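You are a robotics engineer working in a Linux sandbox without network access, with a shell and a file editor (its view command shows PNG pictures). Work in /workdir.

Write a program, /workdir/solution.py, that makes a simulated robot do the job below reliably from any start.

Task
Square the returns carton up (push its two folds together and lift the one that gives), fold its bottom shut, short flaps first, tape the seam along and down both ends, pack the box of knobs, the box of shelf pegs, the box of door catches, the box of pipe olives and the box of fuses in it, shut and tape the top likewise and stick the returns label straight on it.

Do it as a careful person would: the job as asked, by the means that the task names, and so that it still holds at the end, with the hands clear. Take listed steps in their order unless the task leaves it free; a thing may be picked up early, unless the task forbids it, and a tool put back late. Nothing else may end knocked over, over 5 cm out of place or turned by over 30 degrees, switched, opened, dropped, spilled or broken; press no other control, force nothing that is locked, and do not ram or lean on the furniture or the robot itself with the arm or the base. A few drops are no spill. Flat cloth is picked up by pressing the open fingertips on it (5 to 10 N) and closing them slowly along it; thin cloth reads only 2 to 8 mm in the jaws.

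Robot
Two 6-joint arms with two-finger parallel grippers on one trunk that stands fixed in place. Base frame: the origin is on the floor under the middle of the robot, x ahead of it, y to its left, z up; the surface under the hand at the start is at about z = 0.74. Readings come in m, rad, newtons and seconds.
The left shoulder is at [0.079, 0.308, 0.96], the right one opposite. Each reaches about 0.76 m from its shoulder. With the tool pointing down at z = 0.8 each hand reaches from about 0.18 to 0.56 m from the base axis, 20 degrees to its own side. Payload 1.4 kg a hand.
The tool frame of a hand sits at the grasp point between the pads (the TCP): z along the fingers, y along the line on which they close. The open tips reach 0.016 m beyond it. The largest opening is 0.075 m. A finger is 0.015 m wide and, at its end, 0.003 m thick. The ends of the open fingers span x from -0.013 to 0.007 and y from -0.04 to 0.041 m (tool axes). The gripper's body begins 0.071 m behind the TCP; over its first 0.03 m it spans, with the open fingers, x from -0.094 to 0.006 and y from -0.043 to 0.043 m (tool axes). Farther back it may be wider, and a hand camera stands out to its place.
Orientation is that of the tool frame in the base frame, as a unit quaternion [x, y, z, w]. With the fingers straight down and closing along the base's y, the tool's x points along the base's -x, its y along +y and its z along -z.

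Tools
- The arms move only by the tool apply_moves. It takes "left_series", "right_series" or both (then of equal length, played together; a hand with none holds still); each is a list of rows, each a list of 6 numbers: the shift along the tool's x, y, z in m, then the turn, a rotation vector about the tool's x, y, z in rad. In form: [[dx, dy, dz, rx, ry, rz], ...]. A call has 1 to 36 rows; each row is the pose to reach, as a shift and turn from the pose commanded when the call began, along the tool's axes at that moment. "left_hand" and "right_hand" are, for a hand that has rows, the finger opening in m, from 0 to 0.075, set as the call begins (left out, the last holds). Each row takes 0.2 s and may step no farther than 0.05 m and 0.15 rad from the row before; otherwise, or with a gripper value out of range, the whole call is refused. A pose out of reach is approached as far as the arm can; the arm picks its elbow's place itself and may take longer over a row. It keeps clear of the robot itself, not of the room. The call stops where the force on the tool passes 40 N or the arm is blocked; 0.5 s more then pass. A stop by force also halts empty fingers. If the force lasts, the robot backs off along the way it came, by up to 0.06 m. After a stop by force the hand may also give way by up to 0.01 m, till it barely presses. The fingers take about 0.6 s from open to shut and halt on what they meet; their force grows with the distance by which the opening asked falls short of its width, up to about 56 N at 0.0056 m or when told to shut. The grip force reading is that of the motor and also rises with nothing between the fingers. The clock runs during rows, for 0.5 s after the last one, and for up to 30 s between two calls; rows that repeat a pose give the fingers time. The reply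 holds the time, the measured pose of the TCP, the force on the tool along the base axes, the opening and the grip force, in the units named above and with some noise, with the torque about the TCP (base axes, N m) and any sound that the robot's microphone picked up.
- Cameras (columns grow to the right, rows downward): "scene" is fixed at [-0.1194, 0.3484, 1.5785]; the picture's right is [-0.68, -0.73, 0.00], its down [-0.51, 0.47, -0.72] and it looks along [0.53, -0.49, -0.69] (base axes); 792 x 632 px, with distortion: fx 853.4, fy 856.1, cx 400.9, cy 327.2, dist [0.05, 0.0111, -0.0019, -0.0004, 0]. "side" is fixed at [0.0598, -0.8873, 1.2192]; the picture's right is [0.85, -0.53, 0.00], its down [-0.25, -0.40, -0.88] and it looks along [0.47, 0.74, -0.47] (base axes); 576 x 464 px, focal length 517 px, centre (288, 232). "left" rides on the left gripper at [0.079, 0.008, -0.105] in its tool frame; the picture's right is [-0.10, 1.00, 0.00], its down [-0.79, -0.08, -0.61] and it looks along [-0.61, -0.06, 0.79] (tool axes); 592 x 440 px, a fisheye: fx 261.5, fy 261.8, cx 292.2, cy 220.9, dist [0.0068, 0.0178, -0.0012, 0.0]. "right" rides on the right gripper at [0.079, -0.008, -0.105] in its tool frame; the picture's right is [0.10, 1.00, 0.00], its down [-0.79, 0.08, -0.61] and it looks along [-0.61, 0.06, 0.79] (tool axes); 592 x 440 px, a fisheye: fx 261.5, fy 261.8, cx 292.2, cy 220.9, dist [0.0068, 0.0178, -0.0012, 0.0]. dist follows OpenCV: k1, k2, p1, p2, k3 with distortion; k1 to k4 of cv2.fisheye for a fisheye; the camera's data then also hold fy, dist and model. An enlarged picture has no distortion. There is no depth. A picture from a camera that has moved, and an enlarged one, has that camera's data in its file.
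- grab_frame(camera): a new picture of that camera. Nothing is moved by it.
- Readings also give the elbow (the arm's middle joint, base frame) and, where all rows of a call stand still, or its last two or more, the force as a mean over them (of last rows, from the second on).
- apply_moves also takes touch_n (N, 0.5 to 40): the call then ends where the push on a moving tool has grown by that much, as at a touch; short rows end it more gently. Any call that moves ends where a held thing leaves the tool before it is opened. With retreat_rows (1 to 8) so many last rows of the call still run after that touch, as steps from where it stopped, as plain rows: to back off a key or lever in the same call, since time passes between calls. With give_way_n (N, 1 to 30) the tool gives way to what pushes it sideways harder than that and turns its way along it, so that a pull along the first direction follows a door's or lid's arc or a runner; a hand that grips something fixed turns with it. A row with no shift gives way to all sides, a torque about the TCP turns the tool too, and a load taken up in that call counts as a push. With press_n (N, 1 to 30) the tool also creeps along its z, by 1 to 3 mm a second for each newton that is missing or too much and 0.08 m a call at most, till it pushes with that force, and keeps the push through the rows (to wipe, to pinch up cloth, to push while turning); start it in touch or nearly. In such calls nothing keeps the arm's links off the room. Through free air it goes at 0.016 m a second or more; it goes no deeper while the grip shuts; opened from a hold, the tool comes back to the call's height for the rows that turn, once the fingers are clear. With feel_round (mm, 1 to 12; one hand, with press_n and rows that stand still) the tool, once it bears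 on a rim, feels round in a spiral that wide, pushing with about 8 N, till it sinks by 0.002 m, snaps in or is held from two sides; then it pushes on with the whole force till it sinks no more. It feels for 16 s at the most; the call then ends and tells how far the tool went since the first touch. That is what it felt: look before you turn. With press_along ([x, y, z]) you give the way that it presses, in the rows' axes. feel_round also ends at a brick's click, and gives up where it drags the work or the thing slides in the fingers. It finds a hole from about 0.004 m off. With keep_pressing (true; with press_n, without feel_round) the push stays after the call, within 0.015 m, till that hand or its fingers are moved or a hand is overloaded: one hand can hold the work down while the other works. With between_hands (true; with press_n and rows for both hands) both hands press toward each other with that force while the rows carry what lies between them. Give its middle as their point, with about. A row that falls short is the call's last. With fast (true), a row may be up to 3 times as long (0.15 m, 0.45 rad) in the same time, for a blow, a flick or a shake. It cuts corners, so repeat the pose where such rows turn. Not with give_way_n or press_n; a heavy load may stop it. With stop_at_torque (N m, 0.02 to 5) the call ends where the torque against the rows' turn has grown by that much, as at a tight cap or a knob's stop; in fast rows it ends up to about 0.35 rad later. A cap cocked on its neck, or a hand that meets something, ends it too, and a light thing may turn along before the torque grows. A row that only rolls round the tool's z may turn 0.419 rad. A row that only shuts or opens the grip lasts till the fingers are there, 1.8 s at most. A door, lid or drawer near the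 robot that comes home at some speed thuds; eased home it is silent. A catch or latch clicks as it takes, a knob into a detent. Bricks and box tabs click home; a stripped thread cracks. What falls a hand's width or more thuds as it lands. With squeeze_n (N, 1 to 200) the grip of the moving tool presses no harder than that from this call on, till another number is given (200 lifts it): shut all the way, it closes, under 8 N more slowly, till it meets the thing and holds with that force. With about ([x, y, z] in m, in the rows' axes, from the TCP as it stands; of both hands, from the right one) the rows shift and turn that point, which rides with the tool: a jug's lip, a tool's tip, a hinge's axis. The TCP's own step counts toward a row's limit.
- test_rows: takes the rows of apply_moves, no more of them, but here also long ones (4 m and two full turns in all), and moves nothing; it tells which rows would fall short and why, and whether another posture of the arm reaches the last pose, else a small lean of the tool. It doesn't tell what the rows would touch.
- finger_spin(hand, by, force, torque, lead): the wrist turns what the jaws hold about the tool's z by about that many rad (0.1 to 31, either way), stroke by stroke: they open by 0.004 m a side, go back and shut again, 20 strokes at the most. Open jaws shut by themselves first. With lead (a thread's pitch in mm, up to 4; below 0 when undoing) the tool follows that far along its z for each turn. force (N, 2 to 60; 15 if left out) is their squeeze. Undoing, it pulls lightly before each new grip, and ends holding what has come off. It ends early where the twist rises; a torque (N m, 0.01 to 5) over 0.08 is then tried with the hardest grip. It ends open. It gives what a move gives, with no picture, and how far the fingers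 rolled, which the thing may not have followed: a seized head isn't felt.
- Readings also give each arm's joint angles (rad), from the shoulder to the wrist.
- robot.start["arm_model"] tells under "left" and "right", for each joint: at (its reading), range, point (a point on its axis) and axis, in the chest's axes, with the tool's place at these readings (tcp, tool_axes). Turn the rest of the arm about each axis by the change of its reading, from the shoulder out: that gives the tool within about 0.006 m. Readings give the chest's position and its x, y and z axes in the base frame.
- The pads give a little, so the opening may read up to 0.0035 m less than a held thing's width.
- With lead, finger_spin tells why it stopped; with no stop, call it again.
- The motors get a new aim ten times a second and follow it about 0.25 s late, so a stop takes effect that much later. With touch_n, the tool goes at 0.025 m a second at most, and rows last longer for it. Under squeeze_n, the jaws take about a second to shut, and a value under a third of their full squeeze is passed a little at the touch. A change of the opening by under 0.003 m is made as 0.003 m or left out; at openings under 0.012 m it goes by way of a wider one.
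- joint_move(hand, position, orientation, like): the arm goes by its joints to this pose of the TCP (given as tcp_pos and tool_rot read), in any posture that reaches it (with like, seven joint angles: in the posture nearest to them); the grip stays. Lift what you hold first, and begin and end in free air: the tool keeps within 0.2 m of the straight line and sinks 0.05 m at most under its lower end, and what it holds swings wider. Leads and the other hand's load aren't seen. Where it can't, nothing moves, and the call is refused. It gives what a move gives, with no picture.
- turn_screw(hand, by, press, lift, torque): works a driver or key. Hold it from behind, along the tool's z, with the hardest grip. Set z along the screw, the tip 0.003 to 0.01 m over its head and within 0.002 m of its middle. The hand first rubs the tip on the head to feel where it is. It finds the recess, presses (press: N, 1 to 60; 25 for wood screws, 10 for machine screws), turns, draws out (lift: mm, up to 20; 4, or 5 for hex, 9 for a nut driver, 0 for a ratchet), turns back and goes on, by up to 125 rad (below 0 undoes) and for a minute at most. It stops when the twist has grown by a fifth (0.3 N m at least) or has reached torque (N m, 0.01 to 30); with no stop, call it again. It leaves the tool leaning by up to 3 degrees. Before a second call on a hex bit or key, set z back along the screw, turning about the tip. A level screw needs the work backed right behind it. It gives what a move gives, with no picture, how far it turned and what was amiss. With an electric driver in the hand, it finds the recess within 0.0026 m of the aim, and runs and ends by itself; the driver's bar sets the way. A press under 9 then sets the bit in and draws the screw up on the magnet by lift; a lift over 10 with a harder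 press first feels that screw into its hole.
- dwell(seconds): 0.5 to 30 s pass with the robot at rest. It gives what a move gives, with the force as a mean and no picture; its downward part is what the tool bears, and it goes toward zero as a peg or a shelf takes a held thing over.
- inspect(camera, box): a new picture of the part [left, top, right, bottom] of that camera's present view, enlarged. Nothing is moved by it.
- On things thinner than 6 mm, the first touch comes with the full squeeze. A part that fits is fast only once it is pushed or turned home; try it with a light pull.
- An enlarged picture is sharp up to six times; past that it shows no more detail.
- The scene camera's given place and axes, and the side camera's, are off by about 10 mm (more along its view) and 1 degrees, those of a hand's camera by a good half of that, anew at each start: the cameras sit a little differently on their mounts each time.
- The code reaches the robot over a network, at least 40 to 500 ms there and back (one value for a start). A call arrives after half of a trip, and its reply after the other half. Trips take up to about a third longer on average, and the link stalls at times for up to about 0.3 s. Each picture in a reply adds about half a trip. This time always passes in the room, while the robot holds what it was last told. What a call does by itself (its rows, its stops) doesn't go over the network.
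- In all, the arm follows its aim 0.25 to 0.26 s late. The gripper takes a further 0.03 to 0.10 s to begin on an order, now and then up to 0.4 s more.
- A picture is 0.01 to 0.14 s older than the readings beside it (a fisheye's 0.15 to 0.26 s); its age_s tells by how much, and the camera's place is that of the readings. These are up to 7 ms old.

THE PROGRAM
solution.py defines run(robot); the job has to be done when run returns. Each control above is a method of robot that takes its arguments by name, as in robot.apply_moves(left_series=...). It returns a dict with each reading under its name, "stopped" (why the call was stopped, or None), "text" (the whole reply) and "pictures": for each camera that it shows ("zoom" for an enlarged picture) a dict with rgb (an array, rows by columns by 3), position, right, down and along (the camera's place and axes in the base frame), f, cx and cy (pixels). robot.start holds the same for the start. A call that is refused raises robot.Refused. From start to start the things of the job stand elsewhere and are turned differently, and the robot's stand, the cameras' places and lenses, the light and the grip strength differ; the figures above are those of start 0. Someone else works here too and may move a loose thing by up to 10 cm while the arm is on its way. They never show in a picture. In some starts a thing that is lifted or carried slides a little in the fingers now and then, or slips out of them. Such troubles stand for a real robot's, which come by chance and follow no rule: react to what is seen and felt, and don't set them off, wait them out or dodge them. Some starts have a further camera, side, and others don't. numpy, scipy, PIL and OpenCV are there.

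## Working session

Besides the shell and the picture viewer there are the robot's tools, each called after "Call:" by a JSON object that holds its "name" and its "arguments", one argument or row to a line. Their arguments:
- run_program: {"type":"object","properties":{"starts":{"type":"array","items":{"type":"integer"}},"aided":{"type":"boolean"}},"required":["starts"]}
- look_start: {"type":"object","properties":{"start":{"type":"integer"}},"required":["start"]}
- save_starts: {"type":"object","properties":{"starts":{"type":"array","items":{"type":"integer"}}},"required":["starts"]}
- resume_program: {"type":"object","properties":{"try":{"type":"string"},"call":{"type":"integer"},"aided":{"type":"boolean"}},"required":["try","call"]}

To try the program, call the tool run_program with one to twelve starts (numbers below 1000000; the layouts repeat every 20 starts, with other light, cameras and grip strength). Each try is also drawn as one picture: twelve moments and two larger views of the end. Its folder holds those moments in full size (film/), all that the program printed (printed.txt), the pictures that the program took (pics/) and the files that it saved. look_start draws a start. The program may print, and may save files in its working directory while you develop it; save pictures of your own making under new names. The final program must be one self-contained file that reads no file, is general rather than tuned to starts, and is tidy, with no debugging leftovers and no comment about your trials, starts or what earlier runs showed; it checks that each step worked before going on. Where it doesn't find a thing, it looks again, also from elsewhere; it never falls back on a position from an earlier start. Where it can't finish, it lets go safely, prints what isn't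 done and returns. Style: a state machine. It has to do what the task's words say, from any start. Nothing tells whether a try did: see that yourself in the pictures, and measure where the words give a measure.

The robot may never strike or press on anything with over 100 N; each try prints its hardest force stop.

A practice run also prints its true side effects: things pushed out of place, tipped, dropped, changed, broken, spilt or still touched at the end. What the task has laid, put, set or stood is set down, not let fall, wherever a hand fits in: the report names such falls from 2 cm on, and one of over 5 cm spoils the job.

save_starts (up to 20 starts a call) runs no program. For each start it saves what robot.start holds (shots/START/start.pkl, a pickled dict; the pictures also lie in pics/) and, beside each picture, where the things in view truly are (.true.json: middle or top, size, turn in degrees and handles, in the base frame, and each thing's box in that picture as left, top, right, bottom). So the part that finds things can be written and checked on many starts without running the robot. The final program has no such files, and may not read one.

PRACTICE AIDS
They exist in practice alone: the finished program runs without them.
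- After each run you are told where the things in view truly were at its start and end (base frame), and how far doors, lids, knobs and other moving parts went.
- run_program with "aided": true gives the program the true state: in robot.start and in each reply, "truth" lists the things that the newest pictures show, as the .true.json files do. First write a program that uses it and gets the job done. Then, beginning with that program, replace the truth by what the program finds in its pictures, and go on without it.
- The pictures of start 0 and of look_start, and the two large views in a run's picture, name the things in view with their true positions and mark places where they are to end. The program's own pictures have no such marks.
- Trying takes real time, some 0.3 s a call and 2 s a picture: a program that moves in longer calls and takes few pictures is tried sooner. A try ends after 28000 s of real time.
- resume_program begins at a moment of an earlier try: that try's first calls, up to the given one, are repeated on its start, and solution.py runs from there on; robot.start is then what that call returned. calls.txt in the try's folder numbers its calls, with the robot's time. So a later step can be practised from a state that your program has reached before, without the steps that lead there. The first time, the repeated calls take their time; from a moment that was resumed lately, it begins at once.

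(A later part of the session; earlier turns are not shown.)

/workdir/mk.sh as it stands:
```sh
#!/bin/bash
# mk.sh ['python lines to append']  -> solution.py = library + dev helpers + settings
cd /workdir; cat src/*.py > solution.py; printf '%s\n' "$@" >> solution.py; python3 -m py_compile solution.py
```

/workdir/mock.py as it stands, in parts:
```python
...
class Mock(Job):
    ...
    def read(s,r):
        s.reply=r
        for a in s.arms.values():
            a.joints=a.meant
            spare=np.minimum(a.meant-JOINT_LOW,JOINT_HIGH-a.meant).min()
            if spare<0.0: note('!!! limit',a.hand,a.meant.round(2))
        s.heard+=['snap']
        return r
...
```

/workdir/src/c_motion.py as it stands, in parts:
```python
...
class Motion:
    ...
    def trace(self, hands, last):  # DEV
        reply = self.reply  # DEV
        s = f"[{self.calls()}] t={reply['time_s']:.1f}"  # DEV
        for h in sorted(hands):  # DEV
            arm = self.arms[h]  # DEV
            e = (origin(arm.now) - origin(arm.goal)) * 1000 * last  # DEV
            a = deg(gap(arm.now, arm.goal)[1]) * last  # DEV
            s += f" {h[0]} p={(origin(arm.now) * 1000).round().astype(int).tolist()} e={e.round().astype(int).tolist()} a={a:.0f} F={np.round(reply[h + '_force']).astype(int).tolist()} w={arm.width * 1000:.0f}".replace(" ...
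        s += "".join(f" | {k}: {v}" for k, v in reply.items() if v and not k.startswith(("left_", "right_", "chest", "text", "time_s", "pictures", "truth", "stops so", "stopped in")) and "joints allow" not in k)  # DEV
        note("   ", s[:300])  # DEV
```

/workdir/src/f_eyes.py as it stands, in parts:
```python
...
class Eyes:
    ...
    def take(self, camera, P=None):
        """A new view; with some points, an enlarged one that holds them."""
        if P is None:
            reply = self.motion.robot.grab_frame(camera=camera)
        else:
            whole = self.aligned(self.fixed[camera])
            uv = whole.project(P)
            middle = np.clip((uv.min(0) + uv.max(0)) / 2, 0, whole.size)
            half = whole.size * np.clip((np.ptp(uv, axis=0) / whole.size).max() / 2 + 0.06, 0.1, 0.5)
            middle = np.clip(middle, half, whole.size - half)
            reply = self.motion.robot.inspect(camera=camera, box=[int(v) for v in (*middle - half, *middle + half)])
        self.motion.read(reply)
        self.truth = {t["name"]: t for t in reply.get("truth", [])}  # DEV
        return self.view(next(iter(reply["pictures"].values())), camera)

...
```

```bash
cd /workdir && cat src/j_carton.py
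```

```text
# ----------------------------------------------------------------------------
# Making up the carton: squaring it, standing it on end, folding its flaps and turning it over.
# ----------------------------------------------------------------------------
def standing_carton(site):
    """The open tube on its flaps, at a place on the table."""
    return Carton(site).grounded()


def fold_fingers(carton, angle, shift, left_lean, left_out, right_out, place, force=0.0, steep=None, off=0.0):
    """Both closed hands at the folds of a lying carton whose corners stand at some angles (degrees).
    Gives for each hand its poses and its push."""
    u = heading(yaw_of(axis(carton.T, 0)))
    v = np.cross(Z, u)
    foot = origin(carton.wall(3)) * (1, 1, 0) + (TABLE + BOARD) * Z + times(shift, u) + times(place, v)
    left_fold = foot - LENGTH / 2 * u
    right_fold = foot + LENGTH / 2 * u + WIDTH * (times(np.cos(rad(angle)), u) + times(np.sin(rad(angle)), Z))

    def leaning(lean, out):
        return axes(times(np.sin(rad(lean)), u) + times(out, v) - times(np.cos(rad(lean)), Z), x=-v)

    R = leaning(np.interp(angle, (2, 20, 45, 90, 120), (-2, -2, 10, 32, 38)), right_out)
    deep = np.interp(angle, (2, 14, 45, 100), (0.007, 0.012, 0.02, 0.028))
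    right = tip_at(right_fold - times(0.003 + 0.2 * deep + off, R[..., 1]) + times(deep, R[..., 2]), R)
    R = leaning(left_lean + (45 - left_lean) * np.interp(angle, (14, 100), (0, 1)), left_out)
    left = tip_at(left_fold - times(0.004 + off, u) + times(np.interp(angle, (45, 70), (0, 0.009)), Z), R)
    down = rad(np.interp(angle, (0, 60, 105), (0, 24.6, 69)) if steep is None else steep)
    push = times(force, -times(np.cos(down), u) - times(np.sin(down), Z))
    stay = times(-dot(push, u), u) - times(np.interp(angle, (30, 60), (3, 0)) * (np.asarray(force) > 0), Z)
    return {"left": (left, stay), "right": (right, push)}


def flap_pinch(slant, face, place, back=0.0):
    """The tool on a flap's edge, in the flap's frame: slanted in its plane, at a place along it."""
    z = vec(np.sin(slant), 0, -np.cos(slant))
    return pose(vec(place, 0, FLAP - 0.012) - times(back, z), axes(z, y=times(face, Y)))


def flap_pinches(side, slants):
    half = (WIDTH, LENGTH)[side % 2] / 2 - 0.02
    slant, face, share = choices(rad(slants), (1, -1), (0, -0.5, 0.5, 1))
    place = np.where(share == 1, -np.sign(slant), share) * half
    return flap_pinch(slant, face, place), (0.002 * np.abs(slant) + 0.03 * np.abs(place))[:, 0]


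def apart(carton, side):
    """A carton's blocks but for one upper flap, and that flap."""
    blocks = carton.blocks()
    flap = blocks.pop(3 * side + 1)
    return blocks, [flap]


def flap_tips(carton, side, angles):
    """Where a fingertip bears on the outside of a flap."""
    return at(carton.flap(side, rad(angles)), (0, -0.004, 0.066))


class Folding(Boxing):
    def off_course(self, hand):
        arm = self.arms[hand]
        return origin(arm.now) - origin(arm.goal)

    def choose_site(self):
        """Chooses where the carton is worked on: near the place that suits the arms best, clear of fixed things."""
        (front, _), _ = self.table
        x, y, yaw = choices(np.arange(0.36, 0.52, 0.01), np.arange(-0.23, -0.09, 0.01), rad(np.arange(-75, -44, 5)))
        sites = lying(x, y, TABLE, yaw)
        foot = at(sites, vec(*choices((-1, 1), (-1, 1)), 0)[:, 0] * (LENGTH / 2, WIDTH / 2, 0))
        swing = at(sites, ground((-0.13, 0.13), (-0.11, 0.16), 0.05, 0.02).reshape(-1, 3))
        fixed = off_blocks(swing, self.blocks((*FIXTURES, "carton", *BOXES))).min(1)
        cost = (np.abs(x - 0.39) + 0.7 * np.abs(y + 0.18 - 0.3 * (x - 0.39)) + 0.1 * np.abs(yaw + rad(58)))[:, 0]
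        cost += 5 * np.maximum(front - 0.015 - foot[..., 0].min(1), 0) + 5 * np.maximum(0.015 - fixed, 0)
        self.site = sites[np.argmin(cost), 0]
        note("site", origin(self.site).round(3), deg(yaw_of(axis(self.site, 0))).round(), cost.min().round(3))  # DEV

    def keep_out(self):
        """Where no box may lie while the carton is squared, stood up and turned over."""
        wall = level(self.carton.wall(3) @ pose(R=rot(X, -SHUT)), TABLE)
        way = between(wall @ pose((0.03, 0.03, 0)), self.site, np.linspace(0.3, 1, 4))
        return [block(wall @ pose((-LENGTH / 2 - 0.02, 0, 0)), 0.05, 0.07, 0.2), *(block(T, 0.26, 0.19, 0.2) for T in way),
                block(self.site @ pose((0, 0.02, 0)), 0.28, 0.25, 0.2)]

    def plan_squaring(self):
        """How far the carton is shifted, how the fingers lean, and where along the folds they bear."""
        carton, others = self.carton, self.blocks((*FIXTURES, "carton"))
        u = axis(carton.T, 0)
        shifts = np.arange(0, 0.13, 0.02)
        bent = Carton(carton.T, rad(140))
        bent = bent.placed(shifted(bent.T, origin(carton.wall(3)) - origin(bent.wall(3))))
        P = np.concatenate([at(T, vec(*choices(*[np.linspace(-1, 1, 9)] * 2), 0)[:, 0, [0, 2, 1]] * half)
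                            for T, half in bent.blocks()[6:9]])
        room = off_blocks(P + times(shifts, u)[:, None], others).min(1)
        shift = shifts[np.argmax(np.minimum(room, 0.02) - 0.01 * np.abs(shifts - 0.02))]
        left_lean, left_out, right_out, place = choices((25, 33, 41), (0.1, 0.3, 0.5), (0.1, 0.25, 0.4, 0.55), (0, -0.025, 0.025))
        angle = np.array([2, 45, 70, 105, 137])
        fingers = fold_fingers(carton, angle, shift * np.interp(angle, (70, 105), (0, 1)), left_lean, left_out, right_out,
                               place, vec(16, 7, 5.5, 5.5, 6))
        scores = []
        for hand, (poses, push) in fingers.items():
            poses, push = (v[..., :4 + (hand == "right"), :] for v in (poses.reshape(*poses.shape[:2], 16), push))
            poses = poses.reshape(*poses.shape[:2], 4, 4)
            scores.append(self.rate(hand, poses, but=("table", "carton"), touched=(), gripped=self.room["table"],
                                    wrench=np.concatenate([push, 0 * push], -1)))
        score = np.minimum(np.min(scores, 0), 0.012) - (0.0002 * (left_lean - 25) + 0.004 * (left_out + right_out) + 0.08 * np.abs(place))[:, 0]
        k = best(score + 0.01, "square the carton")
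        note("  squaring", shift, left_lean[k], left_out[k], right_out[k], place[k], scores[0][k].round(3), scores[1][k].round(3))  # DEV
        return shift, [v[k, 0] for v in (left_lean, left_out, right_out, place)]

    def open_out(self):
        """Pushes the flat carton's folds together, lifts the right one, and bends the corners well past square."""
        shift, style = self.plan_squaring()

        def fingers(angle, force=0.0, hands=HANDS, **more):
            angle = np.atleast_1d(angle).astype(float)
            moved = shift * (1 if "steep" in more else np.interp(angle, (70, 105), (0, 1)))
            found = fold_fingers(carton, angle, moved, *style, force, **more)
            return {hand: Path(*found[hand]) for hand in hands}

        carton = self.carton
        self.travel({hand: raised(path.poses[0], 0.05) for hand, path in fingers(2, off=0.014).items()}, dict.fromkeys(HANDS, 0))
        self.confirm_carton()
        carton = self.carton
        self.move({hand: raised(path.poses, vec(0.03, 0.005)) for hand, path in fingers(2, off=0.014).items()})
        self.settle(*HANDS)
        self.move({hand: raised(path.poses, -0.002) for hand, path in fingers(2, off=0.01).items()}, speed=0.05)
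        self.move(fingers(2, 3), speed=0.05)
        self.move(fingers(2, 16), speed=0.06, turn=0.3)
        for angles in (np.linspace(4, 45, 22), np.linspace(48, 105, 20)):
            self.move(fingers(angles, np.minimum(16, 5 / np.sin(rad(np.minimum(angles, 65))))), speed=0.05)
            if norm(self.off_course("right")) > 0.06:
                raise Trouble("the right finger has lost the fold")
        left, u = self.arms["left"].now, axis(carton.T, 0)
        self.move({"left": chained(shifted(left, 0.02 * (Z - u)), shifted(left, 0.14 * Z - 0.1 * u))})
        self.overbend(lambda angles, force: fingers(angles, force, ["right"], steep=75), 105, 137)
        return shifted(carton.wall(3), shift * u)

    def overbend(self, finger, start, most):
        self.move(finger(np.arange(start, most + 1, 4), 6), speed=0.05, hold=10)
        angles = np.arange(most, 84, -4)
        self.move(finger(angles, np.interp(angles, (90, most), (0, 6))), speed=0.06)
        self.move({"right": shifted(self.arms["right"].goal, 0.05 * Z + 0.03 * axis(self.carton.T, 0))})

    def bend_further(self):
        """Bends a tube that has sprung back too far past square once more."""
        carton, (_, style) = self.carton, self.plan_squaring()
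        start = deg(carton.corner)

        def finger(angles, force, off=0.0):
            return {"right": Path(*fold_fingers(carton, np.atleast_1d(angles), 0, *style, force, 75, off)["right"])}

        self.approach("right", hovering(finger(start, 0, 0.012)["right"].poses, 0.05), 0)
        self.move(finger(start, 0, 0.012))
        self.overbend(finger, start, 141)
        return carton.wall(3)

    def lying_tube(self, wall, corner):
        tube = Carton(self.carton.T, corner)
        return tube.placed(shifted(tube.T, origin(wall) - origin(tube.wall(3))))

    def square(self):
        wall = self.open_out() if self.carton.corner < rad(45) else self.bend_further()
        shapes = [self.lying_tube(wall, corner) for corner in (rad(85), rad(65), FLAT)]
        self.eyes.expect(shapes[0], carton_doubt(0.012, 0.06, 0.08))
        self.stand_back()
        self.watch(shapes=shapes)
        if self.carton.corner < rad(78):
            raise Trouble("the carton isn't square")

    def tipping(self, tilt, low, high):
        """The lying tube's poses as it is tipped onto its far end by some angles (degrees) and carried to the site."""
        edge = vec(0, -WIDTH / 2 - BOARD, -HINGE[1] - FLAP)
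        start = lying(*at(self.carton.T, edge)[:2], TABLE, yaw_of(axis(self.carton.T, 0)))
        s = np.clip((tilt - low) / (high - low), 0, 1)
        foot = raised(between(start, self.site @ pose(edge * Y), s), np.interp(s, (0, 0.2, 0.8, 1), (0, 0.015, 0.015, 0)))
        return foot @ pose(R=rot(X, rad(90 - tilt))) @ pose(-edge)

    def stand(self):
        """Stands the tube on its top flaps, by its uppermost bottom flap. That is pinched for the middle part
        of the way; before and after, it lies loosely between the fingers."""
        def hands(grip, tilt, low, high):
            flap = inv(self.carton.T) @ self.carton.flap(1, self.carton.flaps[1, 1])
            turned, placed = (self.tipping(t, low, high) @ flap @ grip for t in (np.clip(tilt, low, high), tilt))
            return pose(origin(placed), turned[..., :3, :3])

        grips, cost = flap_pinches(1, np.arange(-60, 61, 10))
        plans = []
        for hand, low, high in [(hand, low, high) for hand in HANDS for low in (15, 28) for high in (70, 80)]:
            room = 1
            for tilt in (0, low, (low + high) / 2, high, 90):
                poses = hands(grips, np.array([tilt], float), low, high)
                solid, flap = apart(self.carton.placed(self.tipping(tilt, low, high)), 1)
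                poses = chained(backed(poses, 0.045), poses) if tilt in (0, 90) else poses
                room = np.minimum(room, self.rate(hand, poses, 0.04, ["carton"], solid, gripped=flap))
            score = np.minimum(room, 0.015) - 1.5 * cost + 0.0001 * (high - low)
            plans.append((score.max(), hand, grips[np.argmax(score), 0], low, high))
        _, hand, grip, low, high = plans[best(np.array([plan[0] for plan in plans]), "stand the carton up")]
        note("  stand", hand, low, high, origin(grip).round(3), axis(grip, 2).round(2))  # DEV

        def poses(*tilts):
            return hands(grip, np.hstack(tilts).astype(float), low, high)

        self.approach(hand, chained(backed(poses(0), 0.05), poses(0, low, (low + high) / 2, high, 90)), 0.06)
        self.confirm_carton()
        self.move({hand: chained(backed(poses(0), 0.03), poses(0))}, speed=0.08)
        self.move({hand: poses(3)}, speed=0.03, grip={hand: 0.022})
        self.move({hand: poses(np.linspace(3, low, 6))}, speed=0.06, grip={hand: 0}, squeeze_n=10)
        self.pinch(hand)
        self.arms[hand].take(CARTON_WEIGHT, at(inv(poses(low)[0]), origin(self.tipping(low, low, high))))
        self.move({hand: poses(np.linspace(low, high, 11)[1:-1])}, turn=0.5)
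        self.arms[hand].let_go()
        self.move({hand: poses(high)}, speed=0.04)
        self.move({hand: poses(np.linspace(high, 90, 6))}, speed=0.06, grip={hand: 0.024})
        self.move({hand: backed(poses(90), 0.045)}, speed=0.06, grip={hand: 0.06})
        shapes = [Carton(self.tipping(90, low, high), self.carton.corner), self.carton]
        self.eyes.expect(shapes[0], carton_doubt(0.012, 0.08, 0.06, dict.fromkeys(LONG, 0.1)))
        self.stand_back()
        self.watch(shapes=shapes)
        if not self.on_end():
            raise Trouble("the carton hasn't stayed on end")

    def on_end(self):
        return axis(self.carton.T, 2)[2] > 0.9

    def pinch(self, hand):
        self.grip({hand: 0}, squeeze_n=40)
        if not 0.0009 < self.arms[hand].width < 0.008:
            raise Trouble(f"the {hand} hand has missed the flap")

    def plan_pinch(self, side, cartons, why):
        """The hand and the grip that can follow a flap through some states of the carton."""
        grips, cost = flap_pinches(side, np.arange(-90, 91, 10))
        plans = []
        for hand in HANDS:
            room = 1
            for carton in cartons:
                poses = carton.flap(side, carton.flaps[1, side]) @ grips
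                solid, flap = apart(carton, side)
                poses = chained(backed(poses, 0.045), poses) if carton is cartons[0] else poses
                room = np.minimum(room, self.rate(hand, poses, 0.03, ["carton"], solid + self.load(), gripped=flap))
            score = np.minimum(room, 0.015) - cost
            plans.append((score.max() + 0.006, hand, grips[np.argmax(score), 0]))
        plan = max(plans, key=lambda plan: plan[0])
        note("  pinch", why, side, plan[1], round(plan[0], 4), origin(plan[2]).round(3), axis(plan[2], 2).round(2))  # DEV
        return plan

    def take_flap(self, hand, side, grip, later):
        """Pinches a flap, with the other arm clear of the poses that are to follow."""
        def pinching():
            return self.carton.flap(side, self.carton.flaps[1, side]) @ grip

        self.approach(hand, chained(backed(pinching(), 0.045), later), 0.05)
        self.confirm_carton()
        self.move({hand: chained(backed(pinching(), 0.03), pinching())}, speed=0.08)
        self.pinch(hand)

    def centre(self):
        """Draws the carton to the site by a long flap, unless it is there."""
        def at_site(share=1.0):
            return self.carton.placed(between(self.carton.T, raised(self.site, origin(self.carton.T)[2] - TABLE), share))

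        for _ in range(3):
            distance, angle = gap(self.carton.T, at_site().T)
            if distance < 0.028 and angle < rad(11):
                return
            plans = [(*self.plan_pinch(side, [self.carton, at_site(0.5), at_site()], "centre"), side) for side in LONG]
            _, hand, grip, side = plans[best(np.array([plan[0] for plan in plans]), "draw the carton into place")]
            self.take_flap(hand, side, grip, at_site().flap(side, self.carton.flaps[1, side]) @ grip)
            way = np.array([at_site(s).flap(side, self.carton.flaps[1, side]) @ grip for s in np.linspace(0, 1, 6)])
            self.move({hand: way}, speed=0.06, turn=0.4, hold=1)
            self.move({hand: backed(way[-1], 0.045)}, speed=0.06, grip={hand: 0.05})
            self.eyes.expect(at_site(), carton_doubt(0.01, 0.06, 0.04, {side: 0.1}))
            self.watch()

    def crease(self, side, angle, rest, down, twist):
        """Pinches a flap and turns it in by some angle, so that its crease gives."""
        start = self.carton.flaps[1, side]
        score, hand, grip = self.plan_pinch(side, [self.carton.folded([side], a) for a in np.linspace(start, angle, 3)], "crease")
        best(np.array([score]), "fold a flap")
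        self.take_flap(hand, side, grip, self.carton.flap(side, np.linspace(start, angle, 3)) @ grip)
        hinge = axis(self.carton.hinge(side), 0)
        poses = self.carton.flap(side, np.linspace(self.carton.flaps[1, side], angle, 12)[1:]) @ grip
        self.move({hand: Path(poses, -down * Z, NOWHERE, -twist * hinge)}, speed=0.05, turn=0.45, hold=3)
        loose = self.carton.flap(side, rest) @ grip
        self.move({hand: loose}, speed=0.06, grip={hand: 0.05})
        self.move({hand: backed(loose, 0.045)})
        self.eyes.expect(self.carton.folded([side], rest), carton_doubt(0.008, 0.06, 0.05, {side: 0.15}))
        self.watch()

    def plan_push(self, sides, angles):
        """For each hand, the tool axes with which its fingertip can push its flap through some angles."""
        carton, found = self.carton, {}
        R = aimed(*choices(rad(np.arange(-180, 180, 20)), rad(np.arange(10, 61, 10)), rad(np.arange(-180, 180, 30))))
        for hand, side in sides.items():
            poses = tip_at(flap_tips(carton, side, angles), R)
            room = self.rate(hand, backed(poses[:, :1], 0.05))
            for i, angle in enumerate(angles):
                bent = carton.folded(sides.values(), rad(angle + 8)).blocks()
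                room = np.minimum(room, self.rate(hand, poses[:, i:i + 1], but=["carton"], touched=bent + self.load()))
            score = np.minimum(room, 0.015) + 0.004 * np.minimum(R[:, 0, :, 2] @ axis(carton.wall(side), 1), 0.5)
            keep = np.argsort(-score)[:120:2]
            arm = self.arms[hand]
            found[hand] = R[keep, 0], score[keep], arm.balls(arm.linkage.inverse(poses[keep])[0], 0)
        (left, left_score, (P, radii)), (right, right_score, other) = found["left"], found["right"]
        room = np.array([off_balls(middles, radii, *other).min(-1) for middles in P])
        score = np.minimum(np.minimum.outer(left_score, right_score), room - 0.006) + 0.2 * np.add.outer(left_score, right_score)
        i, j = np.unravel_index(np.argmax(score), score.shape)
        return score[i, j], {"left": left[i], "right": right[j]}

    def push_pair(self, pair, most, rest):
        """Pushes two opposite flaps in together, to some angle (degrees), and lets them spring back."""
        start = deg(min(self.carton.flaps[1, side] for side in pair)) - 12
        sides = dict(zip(HANDS, sorted(pair, key=lambda side: -origin(self.carton.wall(side))[1])))
        score, R = self.plan_push(sides, np.linspace(start, min(most, 135), 4))
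        best(np.array([score + 0.004]), "push two flaps in")

        def fingers(angles, force=0.0):
            return {hand: Path(tip_at(flap_tips(self.carton, side, angles), R[hand]),
                               times(force, axis(self.carton.flap(side, rad(angles)), 1))) for hand, side in sides.items()}

        def reached():
            tips = [at(inv(self.carton.hinge(side)) @ self.arms[hand].now, TIP) for hand, side in sides.items()]
            note("    tips", [(round(deg(math.atan2(y, z)) + 3.5), round(math.hypot(y, z), 3)) for _, y, z in tips])  # DEV
            return min(deg(math.atan2(y, z)) for _, y, z in tips) + 3.5

        self.travel({hand: backed(path.poses[0], 0.045) for hand, path in fingers(vec(start)).items()}, dict.fromkeys(HANDS, 0))
        self.confirm_carton()
        self.move(fingers(vec(start)))
        aim, force = start, 4.0
        for _ in range(12):
            angle = reached()
            if angle > most - 4:
                break
            force = np.clip(force + 10 * rad(aim - angle - 4), 3, 10)
            angles = np.linspace(max(angle, aim - 10), min(most, angle + 30), 7)[1:]
            self.move(fingers(angles, force), speed=0.09)
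            aim = angles[-1]
        self.move(fingers(vec(aim), force), hold=6)
        reached()  # DEV
        back = np.linspace(aim, rest - 25, 12)
        self.move(fingers(back, np.interp(back, (rest, aim), (0, 2))))
        self.move({hand: hovering(self.arms[hand].goal, 0.05) for hand in HANDS}, speed=0.15)
        self.eyes.expect(self.carton.folded(pair, rad(rest)), carton_doubt(0.008, 0.06, 0.05, dict.fromkeys(pair, 0.1)))
        self.stand_back()
        self.watch()

    def least(self, pair):
        return deg(min(self.carton.flaps[1, side] for side in pair))

    def fold_short(self):
        """Folds the short flaps so far past shut that they stay level."""
        self.centre()
        for side in SHORT:
            if self.least([side]) < 12:
                self.crease(side, rad(45), rad(20), 4, 0.3)
        for most in (152, 162):
            if self.least(SHORT) < 84:
                self.push_pair(SHORT, most, 0.59 * most)
        if self.least(SHORT) < 80:
            raise Trouble("the short flaps don't stay down")

    def fold_long(self):
        """Folds the long flaps so far that one hand can hold both down."""
        self.centre()
        for side in LONG:
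            if self.least([side]) < 28:
                self.crease(side, rad(76), rad(42), 5, 0.45)
        if self.least(LONG) < 28:
            raise Trouble("a long flap hasn't folded")
        if self.least(LONG) < 44:
            self.push_pair(LONG, 92, 52)
        if self.least(LONG) < 40:
            raise Trouble("the long flaps don't stay folded")

    def turn_over(self):
        """Lifts the carton between two fingertips that lie below its middle, so that it swings round,
        carries it to the site and rolls it down onto its taped bottom."""
        carton = self.carton
        pivot = level(carton.T @ pose((0, -0.033, -0.032)), origin(carton.T)[2] - 0.032)
        up = pivot @ pose(vec(0, (0, 0.015, 0.035, 0.05), (0, 0.025, 0.045, 0.068)))
        arc = rad([-12, 0, 12, 24, 36, 46, 54])
        down = self.site @ pose(vec(0, 0.14 * np.sin(arc) - 0.087, 0.14 * np.cos(arc)))
        over = between(up[-1], level(down[0], origin(up[-1])[2]), vec(0.33, 0.66, 1))
        R = aimed(*choices(rad(np.arange(-180, 180, 15)), rad(np.arange(20, 81, 10)), rad(np.arange(-180, 180, 30))))

        def fingers(hand, R, lines, force=0.0, off=0.0):
            out = axis(lines, 0) * (1 if hand == "right" else -1)
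            return tip_at(origin(lines) + out * (LENGTH / 2 + BOARD - 0.001 + off), R), -force * out + 0.55 * (force > 2) * Z

        chosen = {}
        for hand in HANDS:
            room = self.rate(hand, fingers(hand, R, chained(up[0], down[-1]), off=0.03)[0], but=["carton"])
            for line in (up[:1], up[-1:], over[-1:], down[-1:]):
                poses, push = fingers(hand, R, line, 9)
                room = np.minimum(room, self.rate(hand, poses, but=["carton"], touched=[block(line[0], LENGTH + BOARD, 0.3, 0.3)],
                                                  wrench=np.hstack([push, 0 * push])))
            score = np.minimum(room, 0.012) + 0.01 * R[:, 0, :, 2] @ unit(push[0])
            chosen[hand] = R[best(np.where(room > 0, score, -1), "turn the carton over"), 0]

        def both(lines, force=0.0, off=0.0):
            return {hand: Path(*fingers(hand, chosen[hand], lines.reshape(-1, 4, 4), force, off)) for hand in HANDS}

        self.travel({hand: path.poses[0] for hand, path in both(up[0], off=0.03).items()}, dict.fromkeys(HANDS, 0))
        self.confirm_carton()
        up = level(self.carton.T, origin(carton.T)[2]) @ inv(level(carton.T, origin(carton.T)[2])) @ up
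        self.move(both(up[0], off=0.01))
        self.settle(*HANDS)
        self.move(both(up[0]), speed=0.05)
        self.move(both(up[0], 9), speed=0.05)
        self.move(both(up[1:], 9), speed=0.04, hold=4)
        self.move(both(over, 9), speed=0.06)
        self.move(both(down, 9), speed=0.04)
        self.move(both(down[-1], off=0.03), speed=0.06)
        upright = self.carton.upended().placed(self.site).grounded()
        tipped = [upright.placed(self.site @ pose(R=rot(X, k * SHUT))).grounded() for k in (1, -1)]
        self.eyes.expect(upright, carton_doubt(0.012, 0.06, 0.01, dict.fromkeys(range(4), 0.07)))
        self.stand_back()
        self.watch(shapes=[upright, *tipped, carton.upended()])
```

```bash
cd /workdir && cat src/k_tape.py; cat mock.py
```

```text
# ----------------------------------------------------------------------------
# Taping. The right hand draws the gun over the carton from its +x end to its -x end, the handle leading,
# while the left hand holds the flaps and the carton down.
# ----------------------------------------------------------------------------
END = LENGTH / 2 + BOARD
DOWN_THE_END = 0.052


def handle_grip(place, lean, side):
    """The tool in the gun's frame, leaning toward the roller; its camera is on the roller's side, or (-1) not."""
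    return pose(vec(place, HANDLE[1], -0.002), axes(vec(np.sin(lean), 0, -np.cos(lean)), x=times(side, X)))


WORKING_GRIP = handle_grip(-0.19, rad(22), 1)


def gun_at(carton, x, z, tilt):
    """The gun with its roller at a place in the plane of the seam, its handle raised by some angle (degrees)."""
    ahead = vec(np.cos(rad(tilt)), 0, -np.sin(rad(tilt)))
    side = vec(np.sin(rad(tilt)), 0, np.cos(rad(tilt)))
    return carton.T @ pose(vec(x, 0, z), columns(ahead, side, np.cross(ahead, side)))


def gun_way(first, last):
    """Places and tilts of the gun: up the first end, along the top and down the other end, for the cut."""
    x = vec(END + ROLLER, END + ROLLER, 0.075, 0, ROLLER - END, -END - ROLLER, -END - ROLLER)
    z = vec(LID - DOWN_THE_END, LID, LID + ROLLER, LID + ROLLER, LID + ROLLER, LID - DOWN_THE_END, LID - DOWN_THE_END)
    return x, z, vec(first, first, first - 20, (first + last) / 2 - 10, last + 10, last, 60)


class Taping(Folding):
    def rate_handle(self, guns, grips):
        """How well the right hand can come down on the lying gun."""
        return self.rate("right", chained(hovering(guns @ grips, 0.07), guns @ grips), 0.06, ("table", GUN), touched=self.room["table"])

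    def shift_gun(self, places, worth):
        """Takes the lying gun, in whatever grip serves, to the best of some places."""
        lean, side = choices(rad([-22, -10, 0, 10, 22]), (1, -1))
        grips = handle_grip(-0.195, lean, side)
        picks = self.rate_handle(self.things[GUN].T, grips)
        score = np.array([np.minimum(pick, self.rate_handle(places[:, None], grip)) for pick, grip in zip(picks, grips)])
        score = np.where(score > 0.003, np.minimum(score, 0.015) + worth + 1, -1)
        i, j = np.unravel_index(best(score.ravel(), "shift the gun"), score.shape)
        note("  gun to", origin(places[j]).round(3), deg(yaw_of(axis(places[j], 0))).round(), deg(lean[i]), side[i])  # DEV
        self.pick("right", GUN, grips[i, 0], 0.06)
        self.put("right", places[j], 0.06)

    def gun_places(self, reach, turns):
        """Free places for the gun round the one where it was found, and how far they are from that."""
        line = np.linspace(-reach, reach, 11)
        dx, dy, turn = choices(line, line, turns)
        middle = self.gun_home @ pose(GUN_MIDDLE)
        places = (shifted(middle, vec(dx, dy, 0)) @ pose(R=rot(Z, turn)) @ pose(-GUN_MIDDLE))[:, 0]
        zone = [block(self.site, LENGTH + 0.3, WIDTH + 0.15, 0.3)] if reach > 0.03 else []
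        free = self.free_places(self.things[GUN], places, 0.015, [GUN], zone)
        return places[free], (np.hypot(dx, dy) + 0.08 * np.abs(turn))[free, 0]

    def resting_places(self):
        """Places where the gun can be taken and laid down in the working grip."""
        places, far = self.gun_places(0.12, rad(np.arange(0, 101, 10)))
        room = self.rate_handle(places[:, None], WORKING_GRIP)
        return places[room > 0.008], (np.minimum(room, 0.018) - 0.1 * far)[room > 0.008]

    def take_gun(self):
        if self.rate_handle(self.things[GUN].T, WORKING_GRIP)[0] < 0.005:
            self.shift_gun(*self.resting_places())
        self.pick("right", GUN, WORKING_GRIP, 0.06)

    def lay_gun(self):
        places, worth = self.resting_places()
        self.put("right", places[best(worth + 1, "lay the gun down")], 0.06)

    def stow_gun(self):
        """Puts the gun back as it was found."""
        for _ in range(3):
            distance, angle = gap(self.things[GUN].T @ pose(GUN_MIDDLE), self.gun_home @ pose(GUN_MIDDLE))
            if distance < 0.02 and angle < rad(12):
                return
            places, far = self.gun_places(0.012, rad([-8, -4, 0, 4, 8]))
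            self.shift_gun(places, -0.3 * far)
        raise Trouble("the gun isn't back in its place")

    def plan_taping(self, carton):
        """The gun's tilts at the two ends, and the left hand's holds across the seam and beside it."""
        shut, right, left = carton.folded(range(4), SHUT), self.arms["right"], self.arms["left"]
        balls = Gun().balls()
        held = np.column_stack([at(inv(WORKING_GRIP), balls[:, :3]), balls[:, 3]])
        first, last = choices((95, 100, 105, 110), (15, 20, 25, 30, 35))
        poses = gun_at(carton, *(np.broadcast_to(v, (len(first), 1, 7))[:, 0] for v in gun_way(first, last))) @ WORKING_GRIP
        room = self.rate("right", poses, 0.02, ["carton", GUN], touched=shut.blocks(), held=held)
        k = int(np.argmax(np.minimum(room, 0.012) - 0.0002 * (np.abs(first - 105) + np.abs(last - 25))[:, 0]))
        middles, radii = right.linkage.balls(right.linkage.inverse(poses[k])[0], 0.02, held)

        def hold(poses, width, force, stages, cost, **exempt):
            other = middles[stages].reshape(-1, 3), np.tile(radii, len(middles[stages]))
            wrench = np.append(-force * Z, NOWHERE)
            room = np.minimum(self.rate("left", chained(raised(poses, 0.07), poses), width, ["carton", GUN], other=other, **exempt),
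                              self.rate("left", poses, width, list(self.room), wrench=wrench))
            lead = gap(left.linkage.forward(left.bearing(poses[:, 0], wrench)[1]), poses[:, 0])[0]
            room = np.minimum(room, 0.5 * (0.105 - lead))
            i = int(np.argmax(np.minimum(room, 0.015) - 0.05 * lead - cost[:, 0]))
            return room[i], inv(carton.T) @ poses[i, 0]

        x, lean, tip, turn, face = choices((-0.01, -0.03, -0.05, -0.07), rad(np.arange(0, 46, 5)), rad([-8, 0, 8]), rad([-15, 0, 15]), (0, math.pi))
        across = hold(carton.T @ tip_at(vec(x, 0, LID), rot(X, tip) @ aimed(turn, lean, face)), OPEN, 18, slice(3),
                      0.05 * np.abs(x + 0.03) + 0.02 * np.abs(tip) + 0.015 * np.abs(turn), gripped=shut.blocks())
        x, y, yaw, lean, roll = choices((-0.05, -0.025, 0, 0.025), (0.066, -0.066), rad(np.arange(-160, 21, 20)),
                                        rad(np.arange(10, 51, 10)), rad(np.arange(-180, 180, 30)))
        beside = hold(tip_at(at(carton.T, vec(x, y, LID)), aimed(yaw, lean, roll)), 0, 14, slice(2, None),
                      0.05 * np.abs(x + 0.025), touched=shut.blocks())
        note("  taping", first[k], last[k], room[k].round(3), across[0].round(3), origin(across[1]).round(3), axis(across[1], 2).round(2), beside[0].round(3), origin(beside[1]).round(3), axis(beside[1], 2).round(2))  # DEV
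        return min(room[k], across[0], beside[0]), (first[k, 0], last[k, 0]), across[1], beside[1]

    def hold_flaps(self, hold):
        """Presses both long flaps down with the open left hand, then narrows it to the seam."""
        self.travel({"left": raised(self.carton.T @ hold, 0.085)}, {"left": OPEN}, margin=0.015)
        self.confirm_carton(["left"])
        T = self.carton.T @ hold
        self.move({"left": raised(T, 0.07)})
        self.settle("left")
        self.move({"left": Path(raised(T, vec(0.045, 0.02, 0)), times(vec(2, 10, 18), -Z))}, speed=0.06)
        self.move({"left": Path(T, -15 * Z)}, grip={"left": 0.03}, hold=3)
        self.eyes.expect(self.carton.folded(range(4), SHUT), carton_doubt(0.005, 0.04, 0.03))
        if self.off_course("left")[2] > 0.015:
            raise Trouble("the flaps haven't gone down")

    def gauge_gun(self):
        """Looks at the gun in the hand, for where its roller is."""
        name, grip, width = self.holding["right"]
        tool = self.arms["right"].now
        gun = HeldGun(tool, grip)
        views = self.views(corners(gun.bounds()))
        for view in views:
            view.screen = view.screen[:-len(self.arms["right"].held)]
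        fit = self.eyes.refine(gun, views, vec(0.003, 0.001, 0.003, 0.01, 0.05, 0.01), self.screens(), starts=(30, 4, 1))
        self.show("gauge", views, fit)  # DEV
        note("  roller in hand off by", (1000 * at(inv(gun.T), origin(fit.thing.T))).round(1))  # DEV
        if fit.share > 0.4:
            self.holding["right"] = name, inv(fit.thing.T) @ tool, width

    def tape(self):
        """One strip: up the first end, along the seam, down the other end, and the cut."""
        if "right" not in self.holding:
            self.watch()
            self.centre()
            self.take_gun()
        score, (first, last), across, beside = self.plan_taping(self.carton)
        best(np.array([score + 0.004]), "tape the carton where it stands")
        arm = self.arms["right"]

        def roller():
            p = at(inv(self.carton.T) @ arm.now @ inv(self.holding["right"][1]), NOWHERE)
            note("    roller", (1000 * p).round(), self.heard)  # DEV
            return p

        def draw(x, z, tilt, push=NOWHERE, speed=0.04, **options):
            grip = self.holding["right"][1]
            poses = gun_at(self.carton, np.atleast_1d(x), z, np.asarray(tilt, float)) @ grip
            self.move({"right": Path(poses, along(self.carton.T, push), origin(inv(grip)))}, speed, 0.45, **options)
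            self.check_hold("right")

        xs, zs, tilts = gun_way(first, last)
        self.approach("right", gun_at(self.carton, xs[:3] + vec(0.035, 0, 0), zs[:3], tilts[:3]) @ WORKING_GRIP, margin=0.018)
        self.hold_flaps(across)
        self.gauge_gun()
        self.watch()
        draw(xs[0] + 0.012, zs[0], first)
        self.settle("right")
        draw(xs[0] - 0.006, zs[0], first)
        x, self.heard = roller()[0], []
        draw(x, zs[0], first, -5 * X, speed=0.08, hold=1)
        draw(x, LID - 0.012, first, -5 * X, hold=1)
        roller()  # DEV
        draw(x, roller()[2], first, speed=0.08)
        draw(vec(x + 0.004, x, END - 0.012), vec(LID, LID + 0.026, LID + 0.022), first - vec(0, 5, 10), speed=0.06)
        self.settle("right")
        draw(END - 0.012, zs[2] - 0.006, first - 10)
        z = roller()[2]
        draw(END - 0.012, z, first - 10, vec(-1, 0, -8), speed=0.08, hold=1)
        draw(xs[2], z, tilts[2], vec(-2, 0, -8))
        roller()  # DEV
        self.shift_hold(beside)
        draw(xs[3:5], z, tilts[3:5], vec(-2, 0, -7), speed=0.05, hold=1)
        draw(roller()[0], z, tilts[4], speed=0.08)
        self.eyes.loosen(carton_doubt(0.003, 0.02))
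        self.watch(["left"])
        draw(vec(-END, xs[5] - 0.012, xs[5] - 0.01), vec(z + 0.008, z, LID - 0.012), last, speed=0.06)
        self.settle("right")
        draw(xs[5] + 0.006, LID - 0.012, last)
        x = roller()[0]
        draw(x, LID - 0.012, last, 5 * X, speed=0.08, hold=1)
        draw(x, zs[5], last, 5 * X, hold=1)
        roller()  # DEV
        self.cut(lambda tilt, force: draw(roller()[0], zs[5], tilt, force * X, speed=0.05))
        draw(vec(x, x - 0.03, x - 0.035), vec(zs[5], zs[5], LID + 0.04), 55, speed=0.08)
        self.lift_left()
        self.stand_back(["left"])
        self.lay_gun()

    def lift_left(self):
        T = self.arms["left"].now
        self.move({"left": chained(T, raised(T, 0.055))}, speed=0.12)

    def shift_hold(self, beside):
        """Takes the left hand off the seam and presses the carton down beside it."""
        self.lift_left()
        self.travel({"left": raised(self.carton.T @ beside, 0.035)}, {"left": 0}, margin=0.012)
        self.eyes.loosen(carton_doubt(0.003, 0.02, flaps=dict.fromkeys(LONG, 0.06)))
        self.watch(["left"])
        T = self.carton.T @ beside
        self.move({"left": Path(chained(raised(T, 0.02), T, T), times(vec(0, 0, 14), -Z))}, speed=0.08)

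    def cut(self, tilt_to):
        """Tilts the gun against the end till its blade is heard to part the tape."""
        self.heard = []
        for tilt, force in ((45, 4), (56, 5), (66, 6), (75, 6)):
            tilt_to(tilt, force)
            if "snap" in self.heard:
                return

    def taped_shares(self):
        """How much of the seam, and of its way down each end, shows tape."""
        carton, shares = self.carton, []
        down = LID - np.arange(0.006, 0.036, 0.003)
        for part, hand, normal in ((vec(np.arange(0.006 - END, END - 0.005, 0.004), 0, LID), "right", Z),
                                   (vec(END, 0, down), "right", X), (vec(-END, 0, down), "left", -X)):
            P = at(carton.T, part[:, None] + times(vec(-0.012, 0.012, -0.05, 0.05), Y) + 0.002 * normal)
            self.face(hand, P.mean((0, 1)), along(carton.T, normal), 0.7)
            tones, seen = self.eyes.take(hand).sample(P, carton.blocks())
            strength = norm(tones[..., 1:])
            more = strength[:, :2].mean(1) - np.median(strength[:, 2:][seen[:, 2:]]) if seen[:, 2:].any() else 0
            shares.append(np.mean((more > 0.18)[seen[:, :2].all(1)]) if seen[:, :2].all(1).any() else 0.0)
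            note("  tape", "".join("?" if not s else str(int(np.clip(10 * m, 0, 9))) for m, s in zip(more + 0 * strength[:, 0], seen[:, :2].all(1))))  # DEV
        return shares

    def check_tape(self):
        self.eyes.loosen(carton_doubt(0.006, 0.05, flaps=dict.fromkeys(LONG, 0.04)))
        self.watch()
        seam, *ends = self.taped_shares()
        note("  taped", np.round([seam, *ends], 2))  # DEV
        return seam > 0.9 and min(ends) > 0.6 and self.least(LONG) > 80
"""Planning dry run with fake vision: python3 mock.py START... (uses src/)"""
import sys,os,glob,time,traceback
sys.path.insert(0,'/workdir')
import devlib as D
exec(''.join(open(f).read() for f in sorted(glob.glob('/workdir/src/*.py'))))
EDGE=[0.31,0.365,0.355,0.26,0.23,0.23,0.335,0.28,0.32,0.30,0.22,0.17,0.33,0.20,0.345,0.225,0.27,0.29,0.34,0.32]
class Refused(Exception): pass
class Robot:
    Refused=Refused
    def __init__(s,i): s.start=D.start(i);s._n=1;s.t=0;s.pics=0
    def dwell(s,seconds): s.t+=seconds
    def apply_moves(s,**k):
        n=max(len(k.get(h+'_series',[])) for h in HANDS);assert 0<n<=36;s._n+=1;s.t+=0.2*n+0.8
        for h in HANDS:
            if h+'_hand' in k:
                w=k[h+'_hand'];assert 0<=w<=0.075;s.job.arms[h].width=w if w>0 else s.job.between
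        return {'stopped':None,'time_s':s.t}
class Mock(Job):
    between=0.0004
    def read(s,r):
        s.reply=r
        for a in s.arms.values():
            a.joints=a.meant
            spare=np.minimum(a.meant-JOINT_LOW,JOINT_HIGH-a.meant).min()
            if spare<0.0: note('!!! limit',a.hand,a.meant.round(2))
        s.heard+=['snap']
        return r
    def move(s,paths,*a,**k):
        for h,p in paths.items():
            P=p.poses if isinstance(p,Path) else np.reshape(p,(-1,4,4));m=s.arms[h].linkage.inverse(P)[1].min()
            if m<0.0: note('!!! REACH',h,round(m,2),traceback.extract_stack()[-2].name,traceback.extract_stack()[-2].lineno)
        return Job.move(s,paths,*a,**k)
    def trace(s,*a): pass
    def show(s,*a): pass
    def checkpoint(s):
        note(f'=== {s.state.name} t={s.robot.t:.0f} calls {s.robot._n} pics {s.robot.pics} cpu {time.time()-s.t0:.0f}');return s.state.name in STOP
    def survey(s):
        T=D.truth(s.i);c=T['returns carton'];R=rot(Z,rad(c['yaw']))@rot(X,SHUT)
        s.eyes.expect(Carton(pose(vec(*c['centre'][:2],0.7436)+R@heading(FLAT)*0.085,R),FLAT),np.zeros(15))
        s.table=(EDGE[s.i],0.9),(-0.78,0.3)
        s.room['card']=[block(lying(EDGE[s.i]+0.45,-0.28,TABLE,0)@pose(R=rot(Y,rad(12)))@pose((0.1,0,0.16)),0.2,0.46,0.36)]
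        for n in BOXES:
            t=T['box of '+n];s.enter(n,Box(n).placed(lying(*t['centre'],rad(t['yaw']))))
        t=T['returns label'];s.enter(LABEL,Label().placed(lying(*t['centre'],rad(t['yaw']+90))))
        s.enter(GUN,Gun().placed(GUNS[s.i]));s.gun_home=GUNS[s.i];s.robot.t+=45;s.robot.pics+=18
    def watch(s,hands=HANDS,shapes=None): s.robot.pics+=3
    def confirm(s,n,h): s.robot.pics+=3;return True
    def pick(s,hand,name,grip,*a):
        s.between=abs(axis(grip,1)@(s.things[name].size*(1,1,0)));Job.pick(s,hand,name,grip,*a);s.between=0.0004
    def pinch(s,h): s.between=0.003;Job.pinch(s,h);s.between=0.0004
    def check_packed(s,n): s.face('right',origin(s.carton.T@s.packed[n]),Z,0.97);s.robot.pics+=1
    def gauge_gun(s): s.robot.pics+=3
    def check_tape(s):
        for h,p,n in(('right',vec(0,0,LID),Z),('right',vec(END,0,0.03),X),('left',vec(-END,0,0.03),-X)): s.face(h,at(s.carton.T,p),along(s.carton.T,n),0.7)
        return True
    def check_label(s,side): pass
GUNS=pickle.load(open('/workdir/tmp/guns.pkl','rb'))
TRIES=1
if __name__=='__main__':
    STOP=os.environ.get('STOP','').split()
    for i in map(int,sys.argv[1:]):
        os.makedirs(f'/workdir/tmp/mock/{i}',exist_ok=True);os.chdir(f'/workdir/tmp/mock/{i}');os.system('rm -f trace.txt')
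        r=Robot(i);j=Mock(r);r.job=j;j.i=i;j.t0=time.time();print(i,end=' ');j.run();sys.stdout.flush()
```

```bash
cd /workdir && ls runs | tail -15 && ls runs/046*start0* && cat runs/045*start5/calls.txt | head -20; python3 - <<'E'
import re
s=open('src/f_eyes.py').read()
s=s.replace("        self.motion.read(reply)\n        self.truth","        self.truth")
open('src/f_eyes.py','w').write(s)
E
grep -n "truth" src/*.py | cut -c1-160
```

```text
044_start5
045_start2
045_start25
045_start47
045_start5
046_start0
046_start2
046_start21
046_start23
046_start25
046_start27
046_start29
046_start4
046_start6
046_start8
calls.txt
cp_0000_SURVEY.pkl
film
film.png
pics
printed.txt
solution.py
trace.txt
1 2.7 s apply_moves
2 5.8 s apply_moves
3 6.0 s grab_frame
4 6.4 s inspect
5 6.7 s inspect
6 7.1 s inspect
7 7.5 s inspect
8 7.8 s inspect
9 8.2 s inspect
10 8.5 s inspect
11 8.9 s inspect
12 13.0 s apply_moves
13 13.3 s grab_frame
14 15.4 s apply_moves
15 15.6 s grab_frame
16 17.5 s apply_moves
17 17.7 s grab_frame
18 19.7 s apply_moves
19 20.0 s grab_frame
20 21.4 s apply_moves
src/c_motion.py:250:        s += "".join(f" | {k}: {v}" for k, v in reply.items() if v and not k.startswith(("left_", "right_", "chest", "text", "time_s", "pict
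src/f_eyes.py:64:        self.truth = {t["name"]: t for t in reply.get("truth", [])}  # DEV
src/z_dev.py:12:        return ("@obj", type(o).__name__, {k: plain(v) for k, v in o.__dict__.items() if k not in ("robot", "motion", "tone", "rgb", "views_seen
src/z_dev.py:21:def dev_truth(self):
src/z_dev.py:22:    T = getattr(self.eyes, "truth", {})
src/z_dev.py:31:        s += f" p {origin(t.T).round(3)} wall {origin(t.wall(3)).round(3)} yaw {deg(yaw_of(axis(t.T, 0))):.1f} up {axis(t.T, 2)[2]:.2f} corner {
src/z_dev.py:34:        for n, k in getattr(self.eyes, "truth", {}).items():
```

```bash
cd /workdir && cat runs/046_start0/trace.txt | head -20 | cut -c1-200; sed -i 's/"truth", "stops so"/"truth", "arm_model", "stops so"/' src/c_motion.py && ./mk.sh 'STOP=("CLEAR",)'
```

```text
=== SURVEY call 0 t=0.0 real 0
!!! CRASH Traceback (most recent call last):
  File "solution.py", line 2800, in run
    try: (EXPERIMENT or Job.run)(job)
         ~~~~~~~~~~~~~~~~~~~~~~~^^^^^
  File "solution.py", line 2658, in run
    self.state = self.steps()[self.state]() or STATES[STATES.index(self.state) + 1]
                 ~~~~~~~~~~~~~~~~~~~~~~~~^^
  File "solution.py", line 1548, in survey
    self.find_flat_carton()
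    ~~~~~~~~~~~~~~~~~~~~~^^
  File "solution.py", line 1562, in find_flat_carton
    view = self.eyes.take("scene")
  File "solution.py", line 1172, in take
    self.motion.read(reply)
    ~~~~~~~~~~~~~~~~^^^^^^^
  File "solution.py", line 482, in read
    arm.read(reply)
    ~~~~~~~~^^^^^^^
  File "solution.py", line 426, in read
```

Call:
{"name": "run_program", "arguments": {
  "starts": [0],
  "aided": true
}}

```text
start 0: the program ran to its end; ended at 35 s after 28 calls; force stops 0; side effects: none; picture: runs/047_start0/film.png
truly, at the start (base frame, m): returns carton middle [0.429, -0.235, 0.742], turned -83.0 degrees; box of knobs middle [0.407, -0.046, 0.758], turned 76.0 degrees; returns carton inside top [0.385, -0.24, 0.828], turned -83.0 degrees; box of shelf pegs middle [0.35, 0.102, 0.755], turned 19.0 degrees; box of door catches middle [0.514, 0.089, 0.757], turned -113.0 degrees; box of pipe olives middle [0.516, -0.035, 0.756], turned -37.0 degrees; box of fuses middle [0.399, 0.252, 0.754], turned -30.0 degrees; returns label middle [0.654, 0.06, 0.815], turned -97.0 degrees; returns carton left bottom flap middle [0.335, -0.211, 0.749], turned to 0.0 degrees (shut 90.0, open 0.0); returns carton front bottom flap middle [0.336, -0.246, 0.742], turned to 0.0 degrees (shut 90.0, open 0.0); returns carton left wall middle [0.425, -0.2, 0.749], turned to 2.0 degrees (shut 90.0, open 0.0); returns carton back bottom flap middle [0.357, -0.415, 0.752], turned to 0.0 degrees (shut 90.0, open 0.0); returns carton left top flap middle [0.514, -0.189, 0.749], turned to 0.0 degrees (shut 90.0, open 0.0); returns carton front top flap middle [0.522, -0.223, 0.742], turned to 0.0 degrees (shut 90.0, open 0.0); returns carton back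 wall middle [0.45, -0.403, 0.752], turned to 178.0 degrees (shut 90.0, open 0.0); returns carton right bottom flap middle [0.365, -0.449, 0.745], turned to -0.0 degrees (shut 90.0, open 0.0)
truly, at the end (base frame, m): returns carton middle [0.429, -0.235, 0.742], turned -83.0 degrees; box of knobs middle [0.407, -0.046, 0.758], turned 76.0 degrees; returns carton inside top [0.385, -0.24, 0.828], turned -83.0 degrees; box of shelf pegs middle [0.35, 0.102, 0.755], turned 19.0 degrees; box of door catches middle [0.514, 0.089, 0.757], turned -113.0 degrees; box of pipe olives middle [0.516, -0.035, 0.756], turned -37.0 degrees; box of fuses middle [0.399, 0.252, 0.754], turned -30.0 degrees; returns label middle [0.654, 0.06, 0.815], turned -97.0 degrees; returns carton right bottom flap middle [0.365, -0.449, 0.745], turned to -0.0 degrees (shut 90.0, open 0.0); red tape gun middle [0.509, -0.651, 0.769], turned 2.0 degrees; returns carton right wall middle [0.454, -0.439, 0.745], turned to 2.0 degrees (shut 90.0, open 0.0); returns carton back bottom flap middle [0.357, -0.415, 0.752], turned to 0.0 degrees (shut 90.0, open 0.0); returns carton back wall middle [0.45, -0.403, 0.752], turned to 178.0 degrees (shut 90.0, open 0.0); returns carton right top flap middle [0.543, -0.427, 0.745], turned to -0.0 degrees (shut 90.0, open 0.0); returns carton back top flap middle [0.543, -0.392, 0.752], turned to 0.0 degrees (shut 90.0, open 0.0); label feeder middle [0.68, 0.057, 0.777], turned -97.0 degrees
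truly, parts that move: returns carton left bottom flap turns from 90 (shut) to 0 (open) degrees: 0 at the start, 0 to 0 on the way, 0 at the end; returns carton front bottom flap turns from 90 (shut) to 0 (open) degrees: 0 at the start, 0 to 0 on the way, 0 at the end; returns carton left wall turns from 90 (shut) to 0 (open) degrees: 2 at the start, 2 to 2 on the way, 2 at the end; returns carton back bottom flap turns from 90 (shut) to 0 (open) degrees: 0 at the start, 0 to 0 on the way, 0 at the end; returns carton left top flap turns from 90 (shut) to 0 (open) degrees: 0 at the start, 0 to 0 on the way, 0 at the end; returns carton front top flap turns from 90 (shut) to 0 (open) degrees: 0 at the start, 0 to 0 on the way, 0 at the end; returns carton back wall turns from 90 (shut) to 0 (open) degrees: 178 at the start, 178 to 178 on the way, 178 at the end; returns carton right bottom flap turns from 90 (shut) to 0 (open) degrees: -0 at the start, -0 to -0 on the way, -0 at the end
```

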